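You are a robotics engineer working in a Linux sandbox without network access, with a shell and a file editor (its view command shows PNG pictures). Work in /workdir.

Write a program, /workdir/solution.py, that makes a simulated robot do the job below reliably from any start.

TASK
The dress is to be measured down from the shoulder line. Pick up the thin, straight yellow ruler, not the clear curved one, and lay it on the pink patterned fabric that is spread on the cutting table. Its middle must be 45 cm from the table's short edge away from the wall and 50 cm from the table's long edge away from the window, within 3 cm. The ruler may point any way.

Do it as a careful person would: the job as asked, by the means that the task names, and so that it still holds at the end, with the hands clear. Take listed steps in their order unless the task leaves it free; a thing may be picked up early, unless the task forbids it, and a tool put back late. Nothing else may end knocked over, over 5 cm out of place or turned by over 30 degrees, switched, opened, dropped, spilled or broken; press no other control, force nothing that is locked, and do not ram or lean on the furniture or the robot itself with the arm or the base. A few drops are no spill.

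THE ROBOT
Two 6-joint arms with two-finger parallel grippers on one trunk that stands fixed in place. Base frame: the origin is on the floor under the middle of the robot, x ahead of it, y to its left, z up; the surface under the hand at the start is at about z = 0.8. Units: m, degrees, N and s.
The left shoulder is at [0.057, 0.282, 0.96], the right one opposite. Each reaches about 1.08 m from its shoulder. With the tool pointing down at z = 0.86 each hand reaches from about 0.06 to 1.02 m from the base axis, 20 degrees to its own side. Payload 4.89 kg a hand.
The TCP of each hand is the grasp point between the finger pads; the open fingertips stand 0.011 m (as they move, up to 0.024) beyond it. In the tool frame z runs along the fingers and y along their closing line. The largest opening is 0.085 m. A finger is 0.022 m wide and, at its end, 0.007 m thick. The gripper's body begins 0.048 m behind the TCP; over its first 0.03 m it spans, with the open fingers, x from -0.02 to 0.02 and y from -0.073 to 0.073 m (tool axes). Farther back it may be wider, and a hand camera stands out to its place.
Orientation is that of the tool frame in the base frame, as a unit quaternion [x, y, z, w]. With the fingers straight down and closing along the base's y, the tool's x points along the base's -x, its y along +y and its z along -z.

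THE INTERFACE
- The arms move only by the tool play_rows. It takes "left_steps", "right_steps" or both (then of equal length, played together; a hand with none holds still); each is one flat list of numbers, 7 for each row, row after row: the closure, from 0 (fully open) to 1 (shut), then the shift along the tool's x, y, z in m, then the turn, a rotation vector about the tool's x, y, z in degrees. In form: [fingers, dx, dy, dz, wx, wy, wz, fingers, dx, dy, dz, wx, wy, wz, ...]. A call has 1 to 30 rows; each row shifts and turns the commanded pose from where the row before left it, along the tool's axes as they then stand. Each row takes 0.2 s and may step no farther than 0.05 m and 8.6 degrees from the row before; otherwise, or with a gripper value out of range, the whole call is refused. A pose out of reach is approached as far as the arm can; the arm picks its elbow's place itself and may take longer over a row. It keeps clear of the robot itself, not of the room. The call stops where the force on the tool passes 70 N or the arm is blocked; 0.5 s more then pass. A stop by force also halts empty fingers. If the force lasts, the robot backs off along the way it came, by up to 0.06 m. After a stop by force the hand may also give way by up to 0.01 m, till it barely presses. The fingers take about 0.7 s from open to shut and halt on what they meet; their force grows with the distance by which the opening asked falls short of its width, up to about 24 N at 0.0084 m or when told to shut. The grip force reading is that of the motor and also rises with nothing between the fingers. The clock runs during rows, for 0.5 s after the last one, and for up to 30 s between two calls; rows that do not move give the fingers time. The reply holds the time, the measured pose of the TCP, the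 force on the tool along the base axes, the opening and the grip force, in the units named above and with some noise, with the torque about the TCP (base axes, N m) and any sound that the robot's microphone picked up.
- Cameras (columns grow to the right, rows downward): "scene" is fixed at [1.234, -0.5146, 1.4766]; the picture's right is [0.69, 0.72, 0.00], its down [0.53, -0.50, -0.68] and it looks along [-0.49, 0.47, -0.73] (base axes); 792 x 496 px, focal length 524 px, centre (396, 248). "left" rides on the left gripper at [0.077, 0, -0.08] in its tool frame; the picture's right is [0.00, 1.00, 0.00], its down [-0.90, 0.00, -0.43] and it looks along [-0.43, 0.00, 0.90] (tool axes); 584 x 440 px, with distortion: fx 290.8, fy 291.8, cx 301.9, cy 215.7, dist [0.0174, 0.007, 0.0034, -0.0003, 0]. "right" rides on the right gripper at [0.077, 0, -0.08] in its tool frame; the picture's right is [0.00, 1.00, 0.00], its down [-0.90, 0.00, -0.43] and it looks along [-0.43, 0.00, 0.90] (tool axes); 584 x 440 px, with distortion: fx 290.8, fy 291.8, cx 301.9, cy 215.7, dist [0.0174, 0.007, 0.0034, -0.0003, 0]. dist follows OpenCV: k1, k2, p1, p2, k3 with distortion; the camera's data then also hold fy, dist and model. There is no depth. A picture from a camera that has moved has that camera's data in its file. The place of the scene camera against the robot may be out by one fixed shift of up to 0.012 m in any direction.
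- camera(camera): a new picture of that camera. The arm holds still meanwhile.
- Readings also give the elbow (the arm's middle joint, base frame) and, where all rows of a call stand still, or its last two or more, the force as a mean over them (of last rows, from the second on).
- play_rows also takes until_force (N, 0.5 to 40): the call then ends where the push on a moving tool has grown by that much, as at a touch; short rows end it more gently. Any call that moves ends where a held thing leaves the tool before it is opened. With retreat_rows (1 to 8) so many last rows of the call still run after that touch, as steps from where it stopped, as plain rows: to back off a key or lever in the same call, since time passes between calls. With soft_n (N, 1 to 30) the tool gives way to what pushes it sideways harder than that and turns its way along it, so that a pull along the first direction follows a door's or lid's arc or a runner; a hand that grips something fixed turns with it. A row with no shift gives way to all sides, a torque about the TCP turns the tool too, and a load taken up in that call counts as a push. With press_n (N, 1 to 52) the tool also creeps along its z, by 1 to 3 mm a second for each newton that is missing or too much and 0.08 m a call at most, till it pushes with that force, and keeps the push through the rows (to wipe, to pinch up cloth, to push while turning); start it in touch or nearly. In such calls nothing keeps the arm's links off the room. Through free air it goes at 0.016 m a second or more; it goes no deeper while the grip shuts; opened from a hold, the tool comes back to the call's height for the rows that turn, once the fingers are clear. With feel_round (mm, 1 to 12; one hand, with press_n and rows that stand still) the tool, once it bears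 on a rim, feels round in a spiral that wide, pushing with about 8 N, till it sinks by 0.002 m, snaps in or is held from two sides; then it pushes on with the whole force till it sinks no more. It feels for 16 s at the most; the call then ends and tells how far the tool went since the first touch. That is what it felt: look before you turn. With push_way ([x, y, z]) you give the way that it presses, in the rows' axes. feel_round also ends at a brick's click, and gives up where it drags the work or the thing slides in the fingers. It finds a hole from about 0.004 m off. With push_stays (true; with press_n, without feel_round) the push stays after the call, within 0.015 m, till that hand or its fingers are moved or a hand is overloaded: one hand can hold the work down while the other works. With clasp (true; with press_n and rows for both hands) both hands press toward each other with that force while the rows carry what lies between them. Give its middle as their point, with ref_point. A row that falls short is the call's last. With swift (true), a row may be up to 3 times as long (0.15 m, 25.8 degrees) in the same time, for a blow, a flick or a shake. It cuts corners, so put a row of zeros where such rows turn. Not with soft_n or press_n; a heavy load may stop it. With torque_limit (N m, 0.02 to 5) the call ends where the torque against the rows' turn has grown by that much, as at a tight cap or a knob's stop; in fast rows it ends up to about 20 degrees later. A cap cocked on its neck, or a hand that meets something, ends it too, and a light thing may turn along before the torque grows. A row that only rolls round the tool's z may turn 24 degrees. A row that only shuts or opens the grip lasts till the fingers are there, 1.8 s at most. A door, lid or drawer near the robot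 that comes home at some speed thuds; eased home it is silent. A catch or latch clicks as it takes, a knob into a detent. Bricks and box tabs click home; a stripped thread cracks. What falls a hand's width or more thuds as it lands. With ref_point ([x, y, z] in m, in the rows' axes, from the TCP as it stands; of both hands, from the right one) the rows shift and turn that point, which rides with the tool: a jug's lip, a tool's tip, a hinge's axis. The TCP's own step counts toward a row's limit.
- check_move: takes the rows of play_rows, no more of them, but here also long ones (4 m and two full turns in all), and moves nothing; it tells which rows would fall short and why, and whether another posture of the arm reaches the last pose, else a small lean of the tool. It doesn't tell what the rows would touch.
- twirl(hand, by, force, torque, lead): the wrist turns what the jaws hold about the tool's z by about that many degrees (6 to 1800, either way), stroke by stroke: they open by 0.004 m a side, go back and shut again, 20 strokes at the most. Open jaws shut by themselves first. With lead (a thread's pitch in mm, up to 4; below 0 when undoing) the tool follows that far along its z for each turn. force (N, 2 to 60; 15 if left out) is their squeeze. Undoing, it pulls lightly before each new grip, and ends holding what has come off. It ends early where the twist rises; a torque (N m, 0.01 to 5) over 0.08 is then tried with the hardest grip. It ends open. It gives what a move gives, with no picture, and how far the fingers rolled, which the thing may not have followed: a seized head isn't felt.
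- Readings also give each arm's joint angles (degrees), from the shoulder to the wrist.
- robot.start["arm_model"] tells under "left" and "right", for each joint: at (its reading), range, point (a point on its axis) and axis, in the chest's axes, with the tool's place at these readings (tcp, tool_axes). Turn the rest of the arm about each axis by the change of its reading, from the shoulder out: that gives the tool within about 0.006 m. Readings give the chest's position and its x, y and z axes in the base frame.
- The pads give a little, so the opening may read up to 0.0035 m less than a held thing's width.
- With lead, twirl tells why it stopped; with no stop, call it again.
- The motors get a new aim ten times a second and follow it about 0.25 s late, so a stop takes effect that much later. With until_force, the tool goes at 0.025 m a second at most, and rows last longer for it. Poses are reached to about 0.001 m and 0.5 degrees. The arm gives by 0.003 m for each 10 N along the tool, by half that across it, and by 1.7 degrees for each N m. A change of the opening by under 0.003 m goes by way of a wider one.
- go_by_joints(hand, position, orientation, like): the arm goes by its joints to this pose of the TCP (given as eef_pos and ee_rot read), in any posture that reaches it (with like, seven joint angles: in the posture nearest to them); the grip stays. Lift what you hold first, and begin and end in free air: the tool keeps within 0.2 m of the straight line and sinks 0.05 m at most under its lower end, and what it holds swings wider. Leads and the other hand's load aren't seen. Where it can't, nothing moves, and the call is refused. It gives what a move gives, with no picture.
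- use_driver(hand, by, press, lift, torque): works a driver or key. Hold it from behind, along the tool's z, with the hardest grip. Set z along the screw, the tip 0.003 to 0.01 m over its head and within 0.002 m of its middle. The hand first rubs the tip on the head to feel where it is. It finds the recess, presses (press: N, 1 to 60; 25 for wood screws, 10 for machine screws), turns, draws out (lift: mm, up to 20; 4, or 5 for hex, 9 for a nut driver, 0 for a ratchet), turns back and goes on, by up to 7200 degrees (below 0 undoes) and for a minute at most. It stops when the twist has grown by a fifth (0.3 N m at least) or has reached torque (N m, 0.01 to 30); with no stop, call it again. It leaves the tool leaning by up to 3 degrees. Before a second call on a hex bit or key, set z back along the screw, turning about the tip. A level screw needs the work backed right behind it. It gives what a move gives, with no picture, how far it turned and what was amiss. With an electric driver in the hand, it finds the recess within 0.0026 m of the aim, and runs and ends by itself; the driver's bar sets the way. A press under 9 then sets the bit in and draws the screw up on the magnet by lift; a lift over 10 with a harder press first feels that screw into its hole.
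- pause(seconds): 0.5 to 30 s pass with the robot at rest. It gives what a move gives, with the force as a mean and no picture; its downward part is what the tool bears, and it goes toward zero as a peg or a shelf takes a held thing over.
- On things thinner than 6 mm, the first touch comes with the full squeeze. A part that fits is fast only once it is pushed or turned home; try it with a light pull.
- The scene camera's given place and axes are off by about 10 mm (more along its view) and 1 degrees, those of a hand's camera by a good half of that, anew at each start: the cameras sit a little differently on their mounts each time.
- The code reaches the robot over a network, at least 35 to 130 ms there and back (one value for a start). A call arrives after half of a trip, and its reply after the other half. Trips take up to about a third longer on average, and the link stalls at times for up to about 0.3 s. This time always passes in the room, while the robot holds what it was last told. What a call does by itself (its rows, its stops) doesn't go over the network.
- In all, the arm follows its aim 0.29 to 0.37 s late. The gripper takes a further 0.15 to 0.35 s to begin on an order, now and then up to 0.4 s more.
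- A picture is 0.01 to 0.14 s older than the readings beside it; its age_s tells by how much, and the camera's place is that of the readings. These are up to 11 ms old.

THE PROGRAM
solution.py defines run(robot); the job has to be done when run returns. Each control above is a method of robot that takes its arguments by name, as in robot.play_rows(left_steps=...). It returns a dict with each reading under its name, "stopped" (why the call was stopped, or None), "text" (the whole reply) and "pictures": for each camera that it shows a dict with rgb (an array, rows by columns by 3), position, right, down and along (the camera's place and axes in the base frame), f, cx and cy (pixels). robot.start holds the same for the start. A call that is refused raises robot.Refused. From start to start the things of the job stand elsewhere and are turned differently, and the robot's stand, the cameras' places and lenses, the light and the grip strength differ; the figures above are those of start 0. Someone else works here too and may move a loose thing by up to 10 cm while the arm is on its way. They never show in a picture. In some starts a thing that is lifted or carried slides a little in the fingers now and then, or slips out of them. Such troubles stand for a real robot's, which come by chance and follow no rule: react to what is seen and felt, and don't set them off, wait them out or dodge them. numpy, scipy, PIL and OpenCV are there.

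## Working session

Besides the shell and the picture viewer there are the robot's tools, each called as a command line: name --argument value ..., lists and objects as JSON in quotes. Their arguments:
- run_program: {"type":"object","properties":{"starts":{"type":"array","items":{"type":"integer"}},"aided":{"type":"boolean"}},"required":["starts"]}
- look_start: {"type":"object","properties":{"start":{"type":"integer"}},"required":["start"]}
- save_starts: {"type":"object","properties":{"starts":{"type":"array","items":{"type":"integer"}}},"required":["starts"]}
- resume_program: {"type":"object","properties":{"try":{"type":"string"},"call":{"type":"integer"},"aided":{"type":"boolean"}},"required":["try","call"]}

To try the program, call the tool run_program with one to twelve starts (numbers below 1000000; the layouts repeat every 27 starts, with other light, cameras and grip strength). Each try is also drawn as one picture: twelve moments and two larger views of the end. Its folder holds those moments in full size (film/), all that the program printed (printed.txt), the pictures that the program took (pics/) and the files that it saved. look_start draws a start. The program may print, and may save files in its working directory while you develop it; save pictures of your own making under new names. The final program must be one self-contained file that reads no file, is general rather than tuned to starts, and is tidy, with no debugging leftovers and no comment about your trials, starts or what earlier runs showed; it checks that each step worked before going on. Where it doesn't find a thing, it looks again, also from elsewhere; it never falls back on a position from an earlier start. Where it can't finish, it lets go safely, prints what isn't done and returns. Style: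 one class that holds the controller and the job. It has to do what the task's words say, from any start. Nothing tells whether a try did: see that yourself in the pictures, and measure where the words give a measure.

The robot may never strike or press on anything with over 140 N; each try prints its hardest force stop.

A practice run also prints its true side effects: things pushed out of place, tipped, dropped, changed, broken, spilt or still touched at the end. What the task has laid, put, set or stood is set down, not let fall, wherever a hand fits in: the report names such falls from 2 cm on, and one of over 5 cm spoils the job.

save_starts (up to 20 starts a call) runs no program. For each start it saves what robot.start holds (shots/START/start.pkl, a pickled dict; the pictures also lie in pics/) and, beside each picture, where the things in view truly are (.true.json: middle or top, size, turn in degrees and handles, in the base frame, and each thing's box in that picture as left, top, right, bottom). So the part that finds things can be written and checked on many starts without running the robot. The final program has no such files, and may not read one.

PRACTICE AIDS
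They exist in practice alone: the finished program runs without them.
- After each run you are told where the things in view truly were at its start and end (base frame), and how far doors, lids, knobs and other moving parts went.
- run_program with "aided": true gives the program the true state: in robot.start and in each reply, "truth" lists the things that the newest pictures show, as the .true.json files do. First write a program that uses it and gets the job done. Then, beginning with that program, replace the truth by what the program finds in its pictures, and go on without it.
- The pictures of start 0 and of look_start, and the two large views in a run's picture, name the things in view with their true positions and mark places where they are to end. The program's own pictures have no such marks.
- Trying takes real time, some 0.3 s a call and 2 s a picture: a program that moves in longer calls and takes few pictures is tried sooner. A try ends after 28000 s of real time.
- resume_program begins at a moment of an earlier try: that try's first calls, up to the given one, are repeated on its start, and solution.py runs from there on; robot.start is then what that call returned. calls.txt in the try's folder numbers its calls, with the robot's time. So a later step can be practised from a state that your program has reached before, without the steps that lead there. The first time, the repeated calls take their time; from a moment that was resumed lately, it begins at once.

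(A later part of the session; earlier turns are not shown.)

View /workdir/ends_015_0.png

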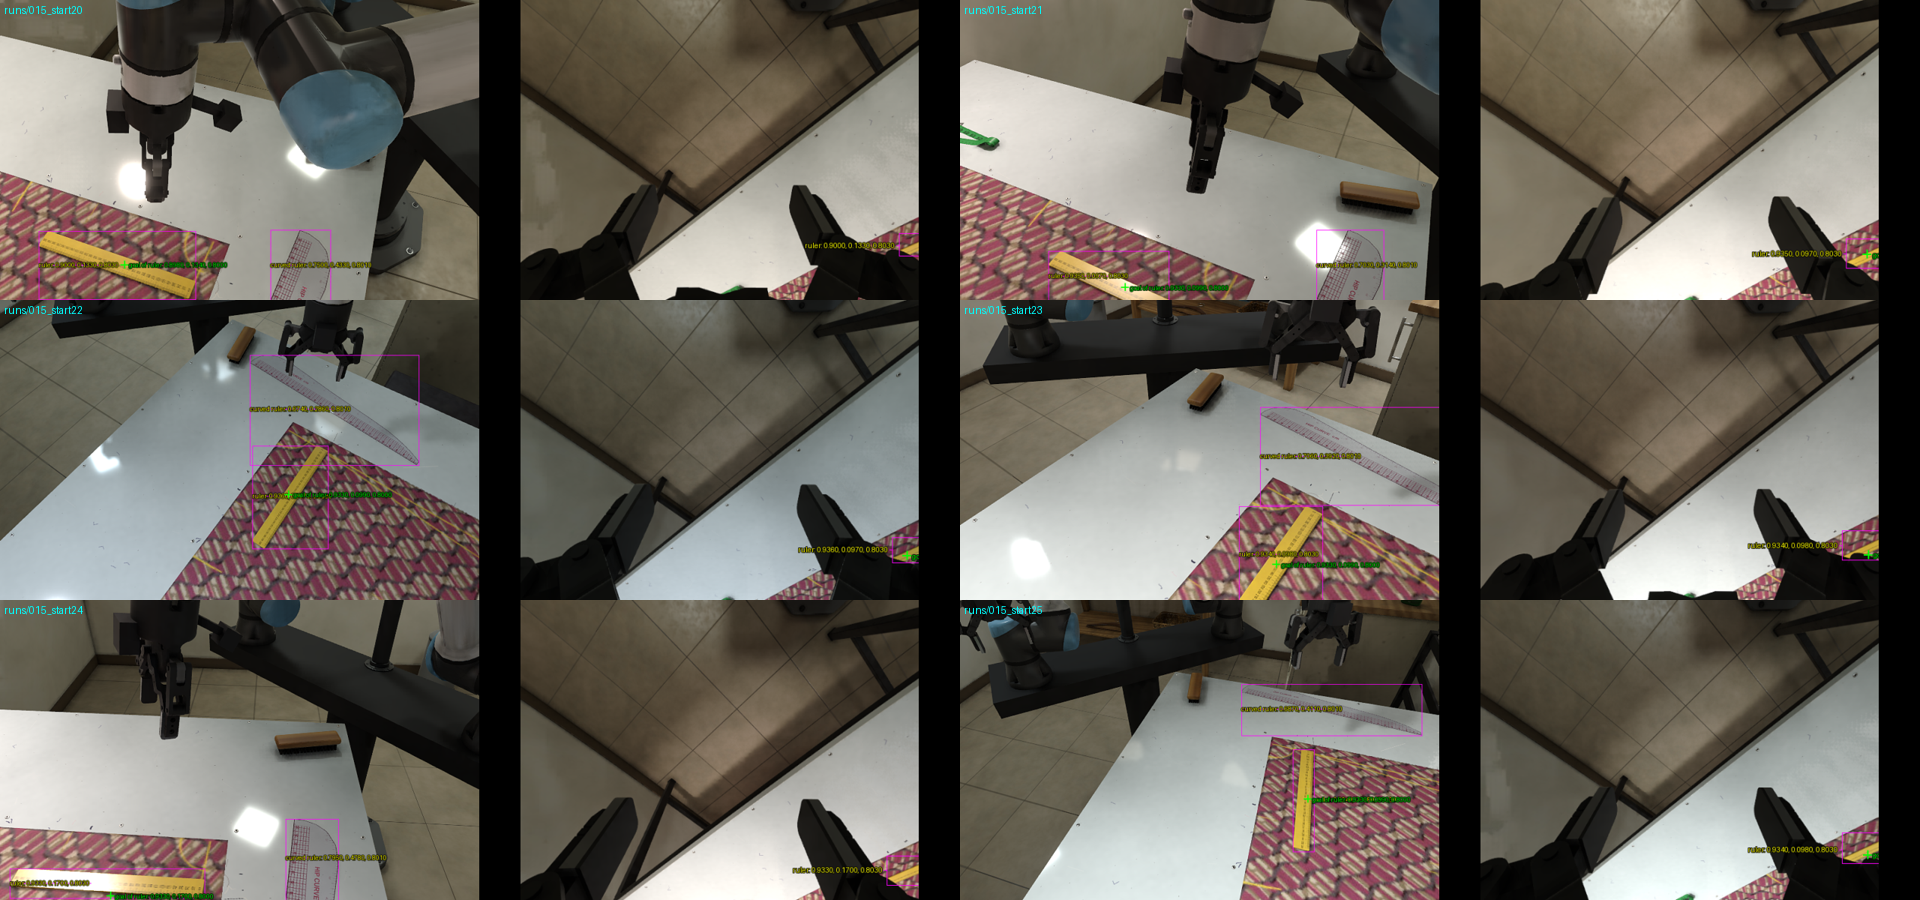

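View /workdir/ends_015_1.png

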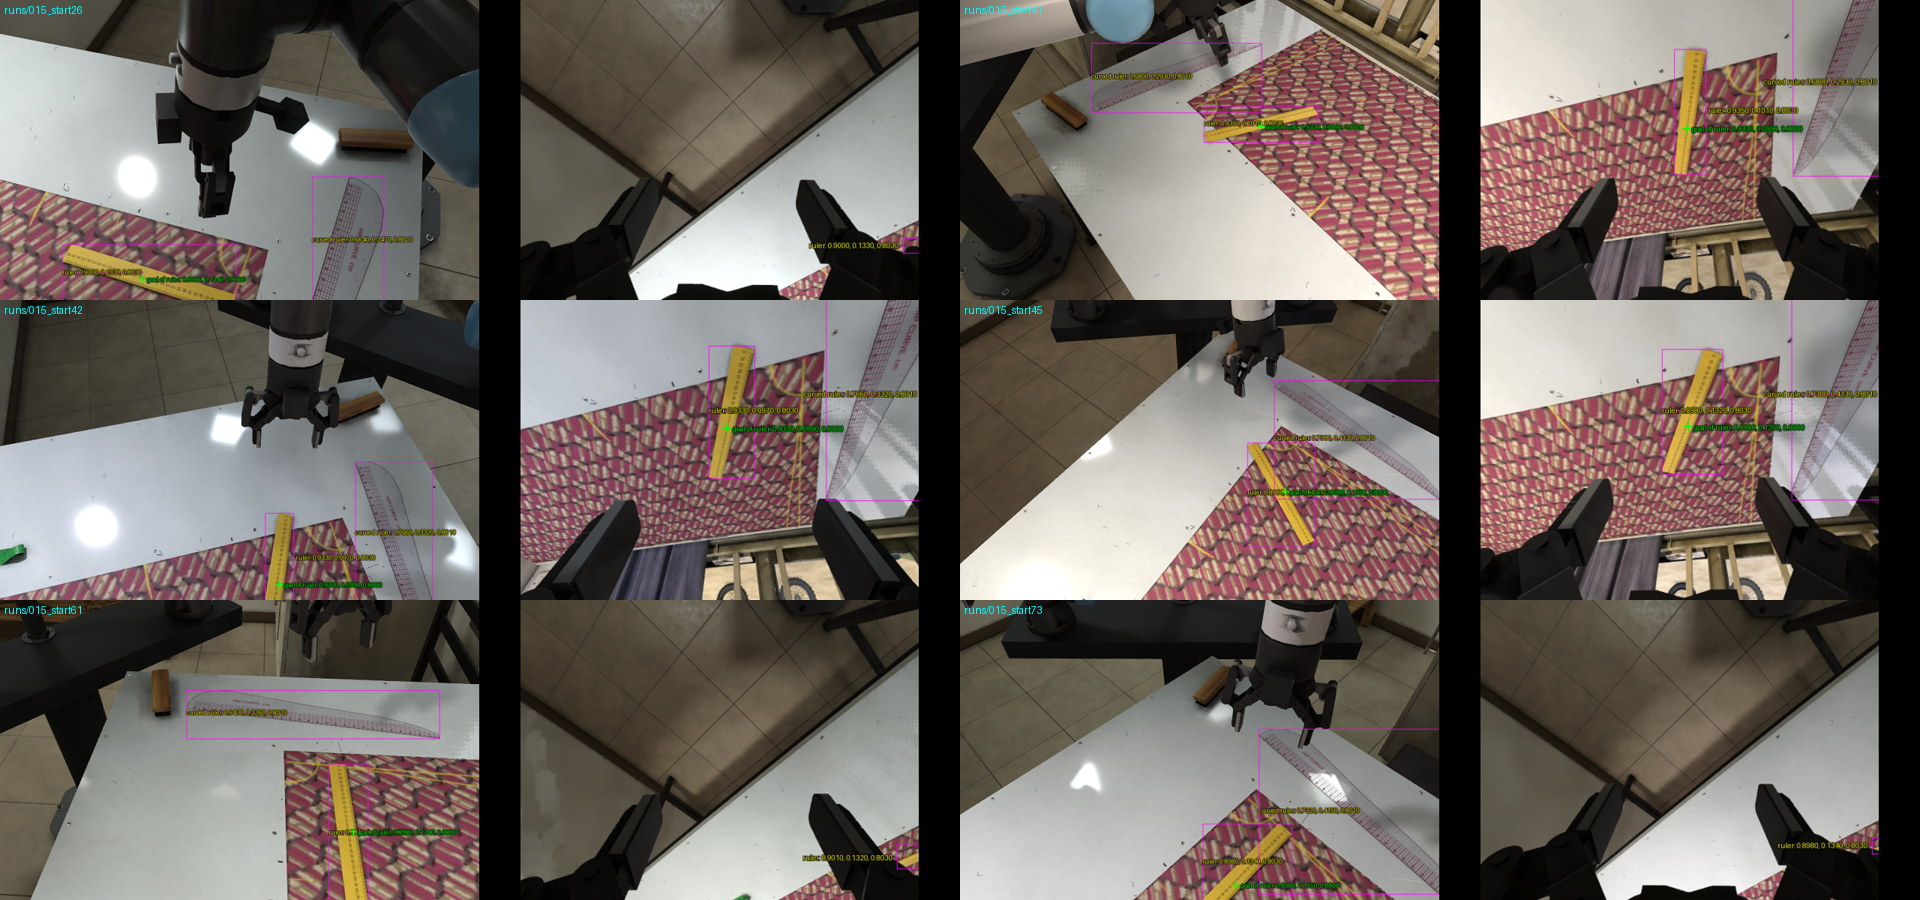

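View /workdir/ends_014_0.png

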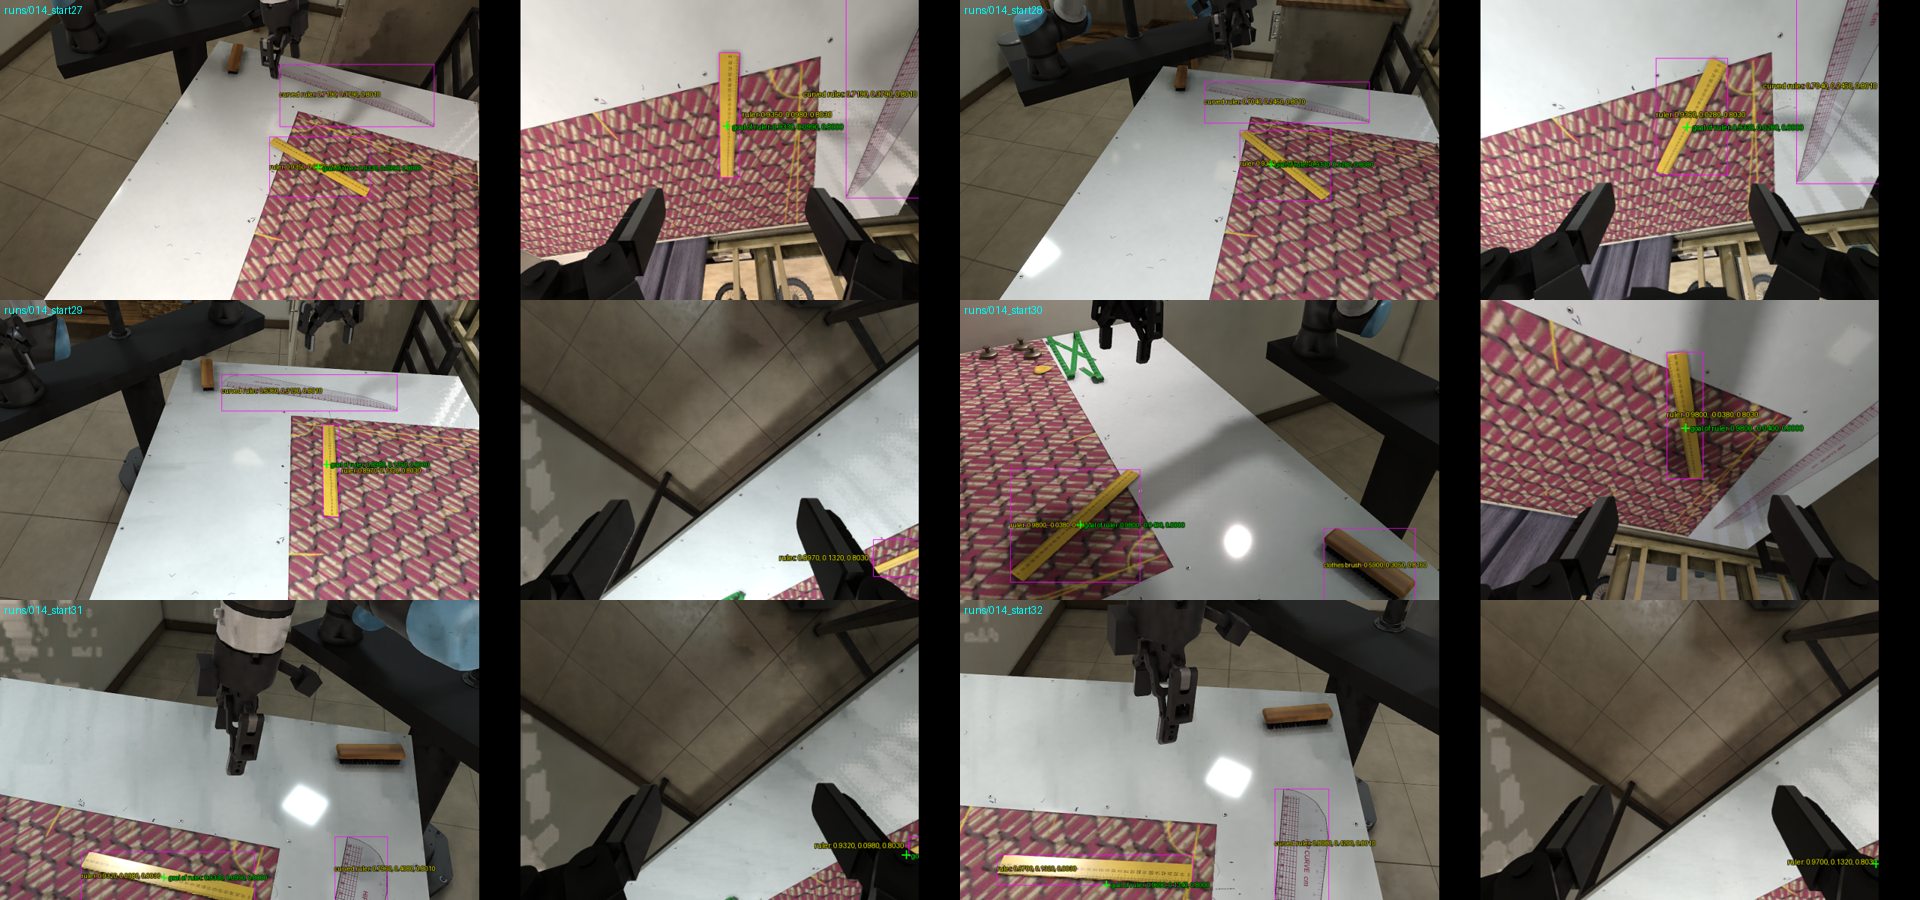

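View /workdir/ends_014_1.png

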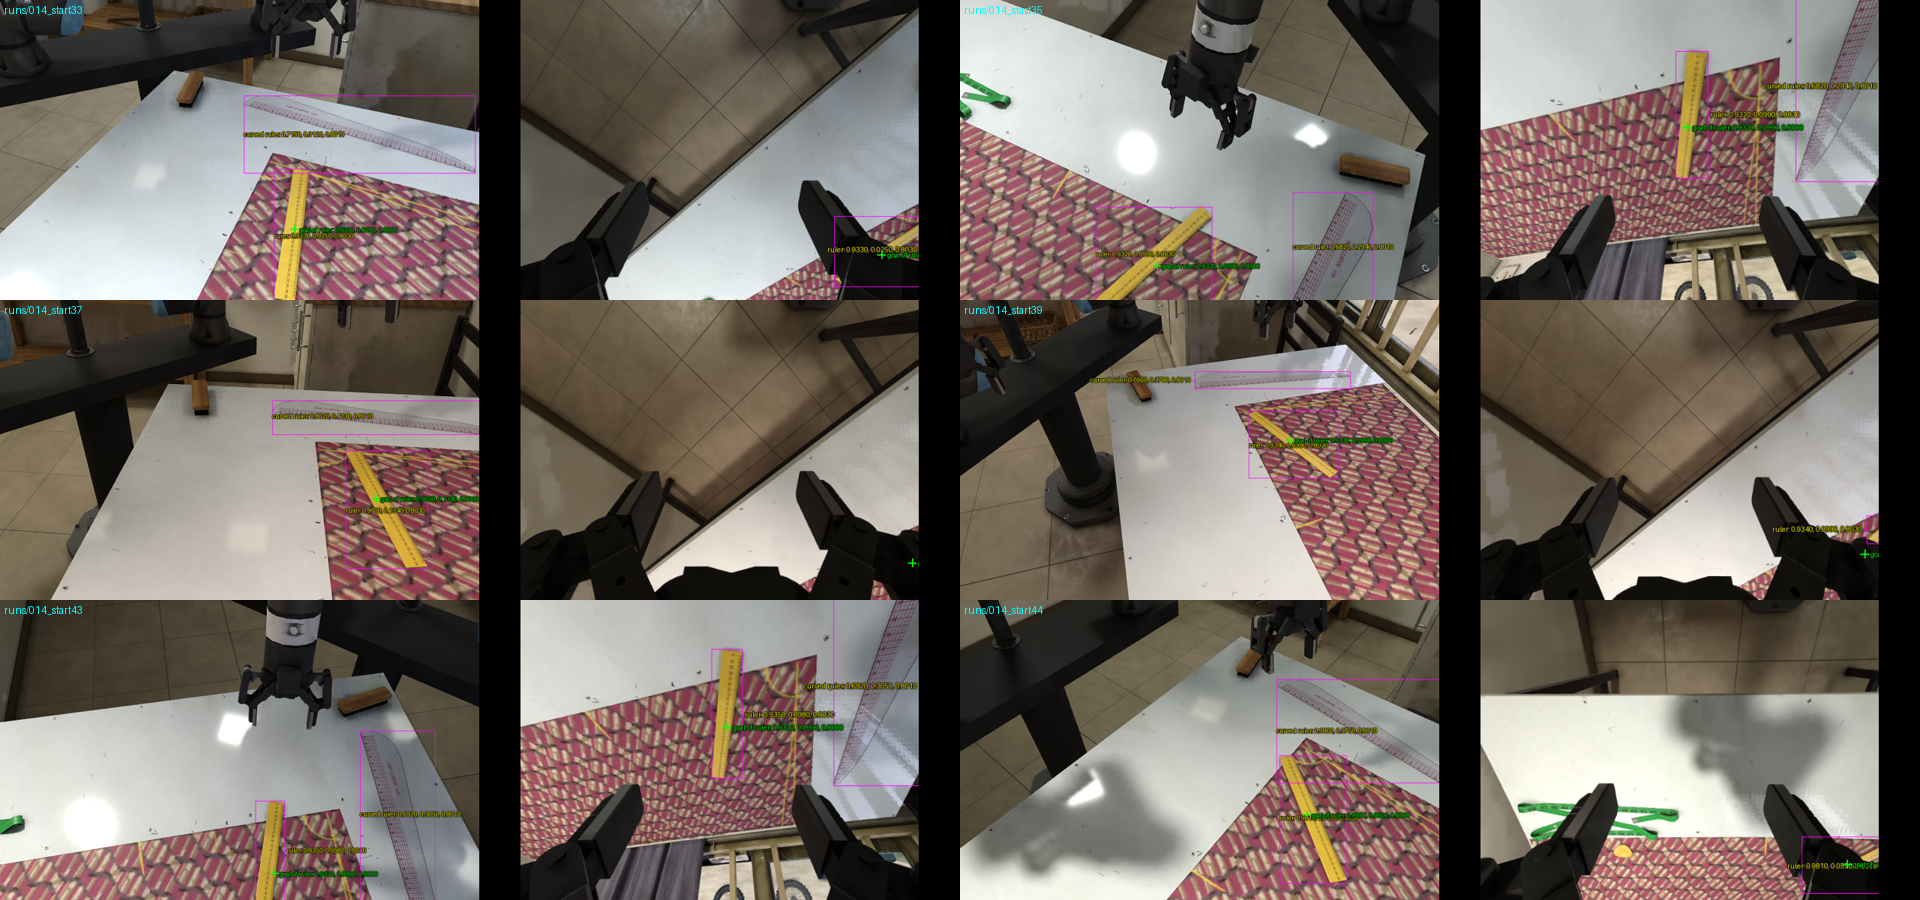

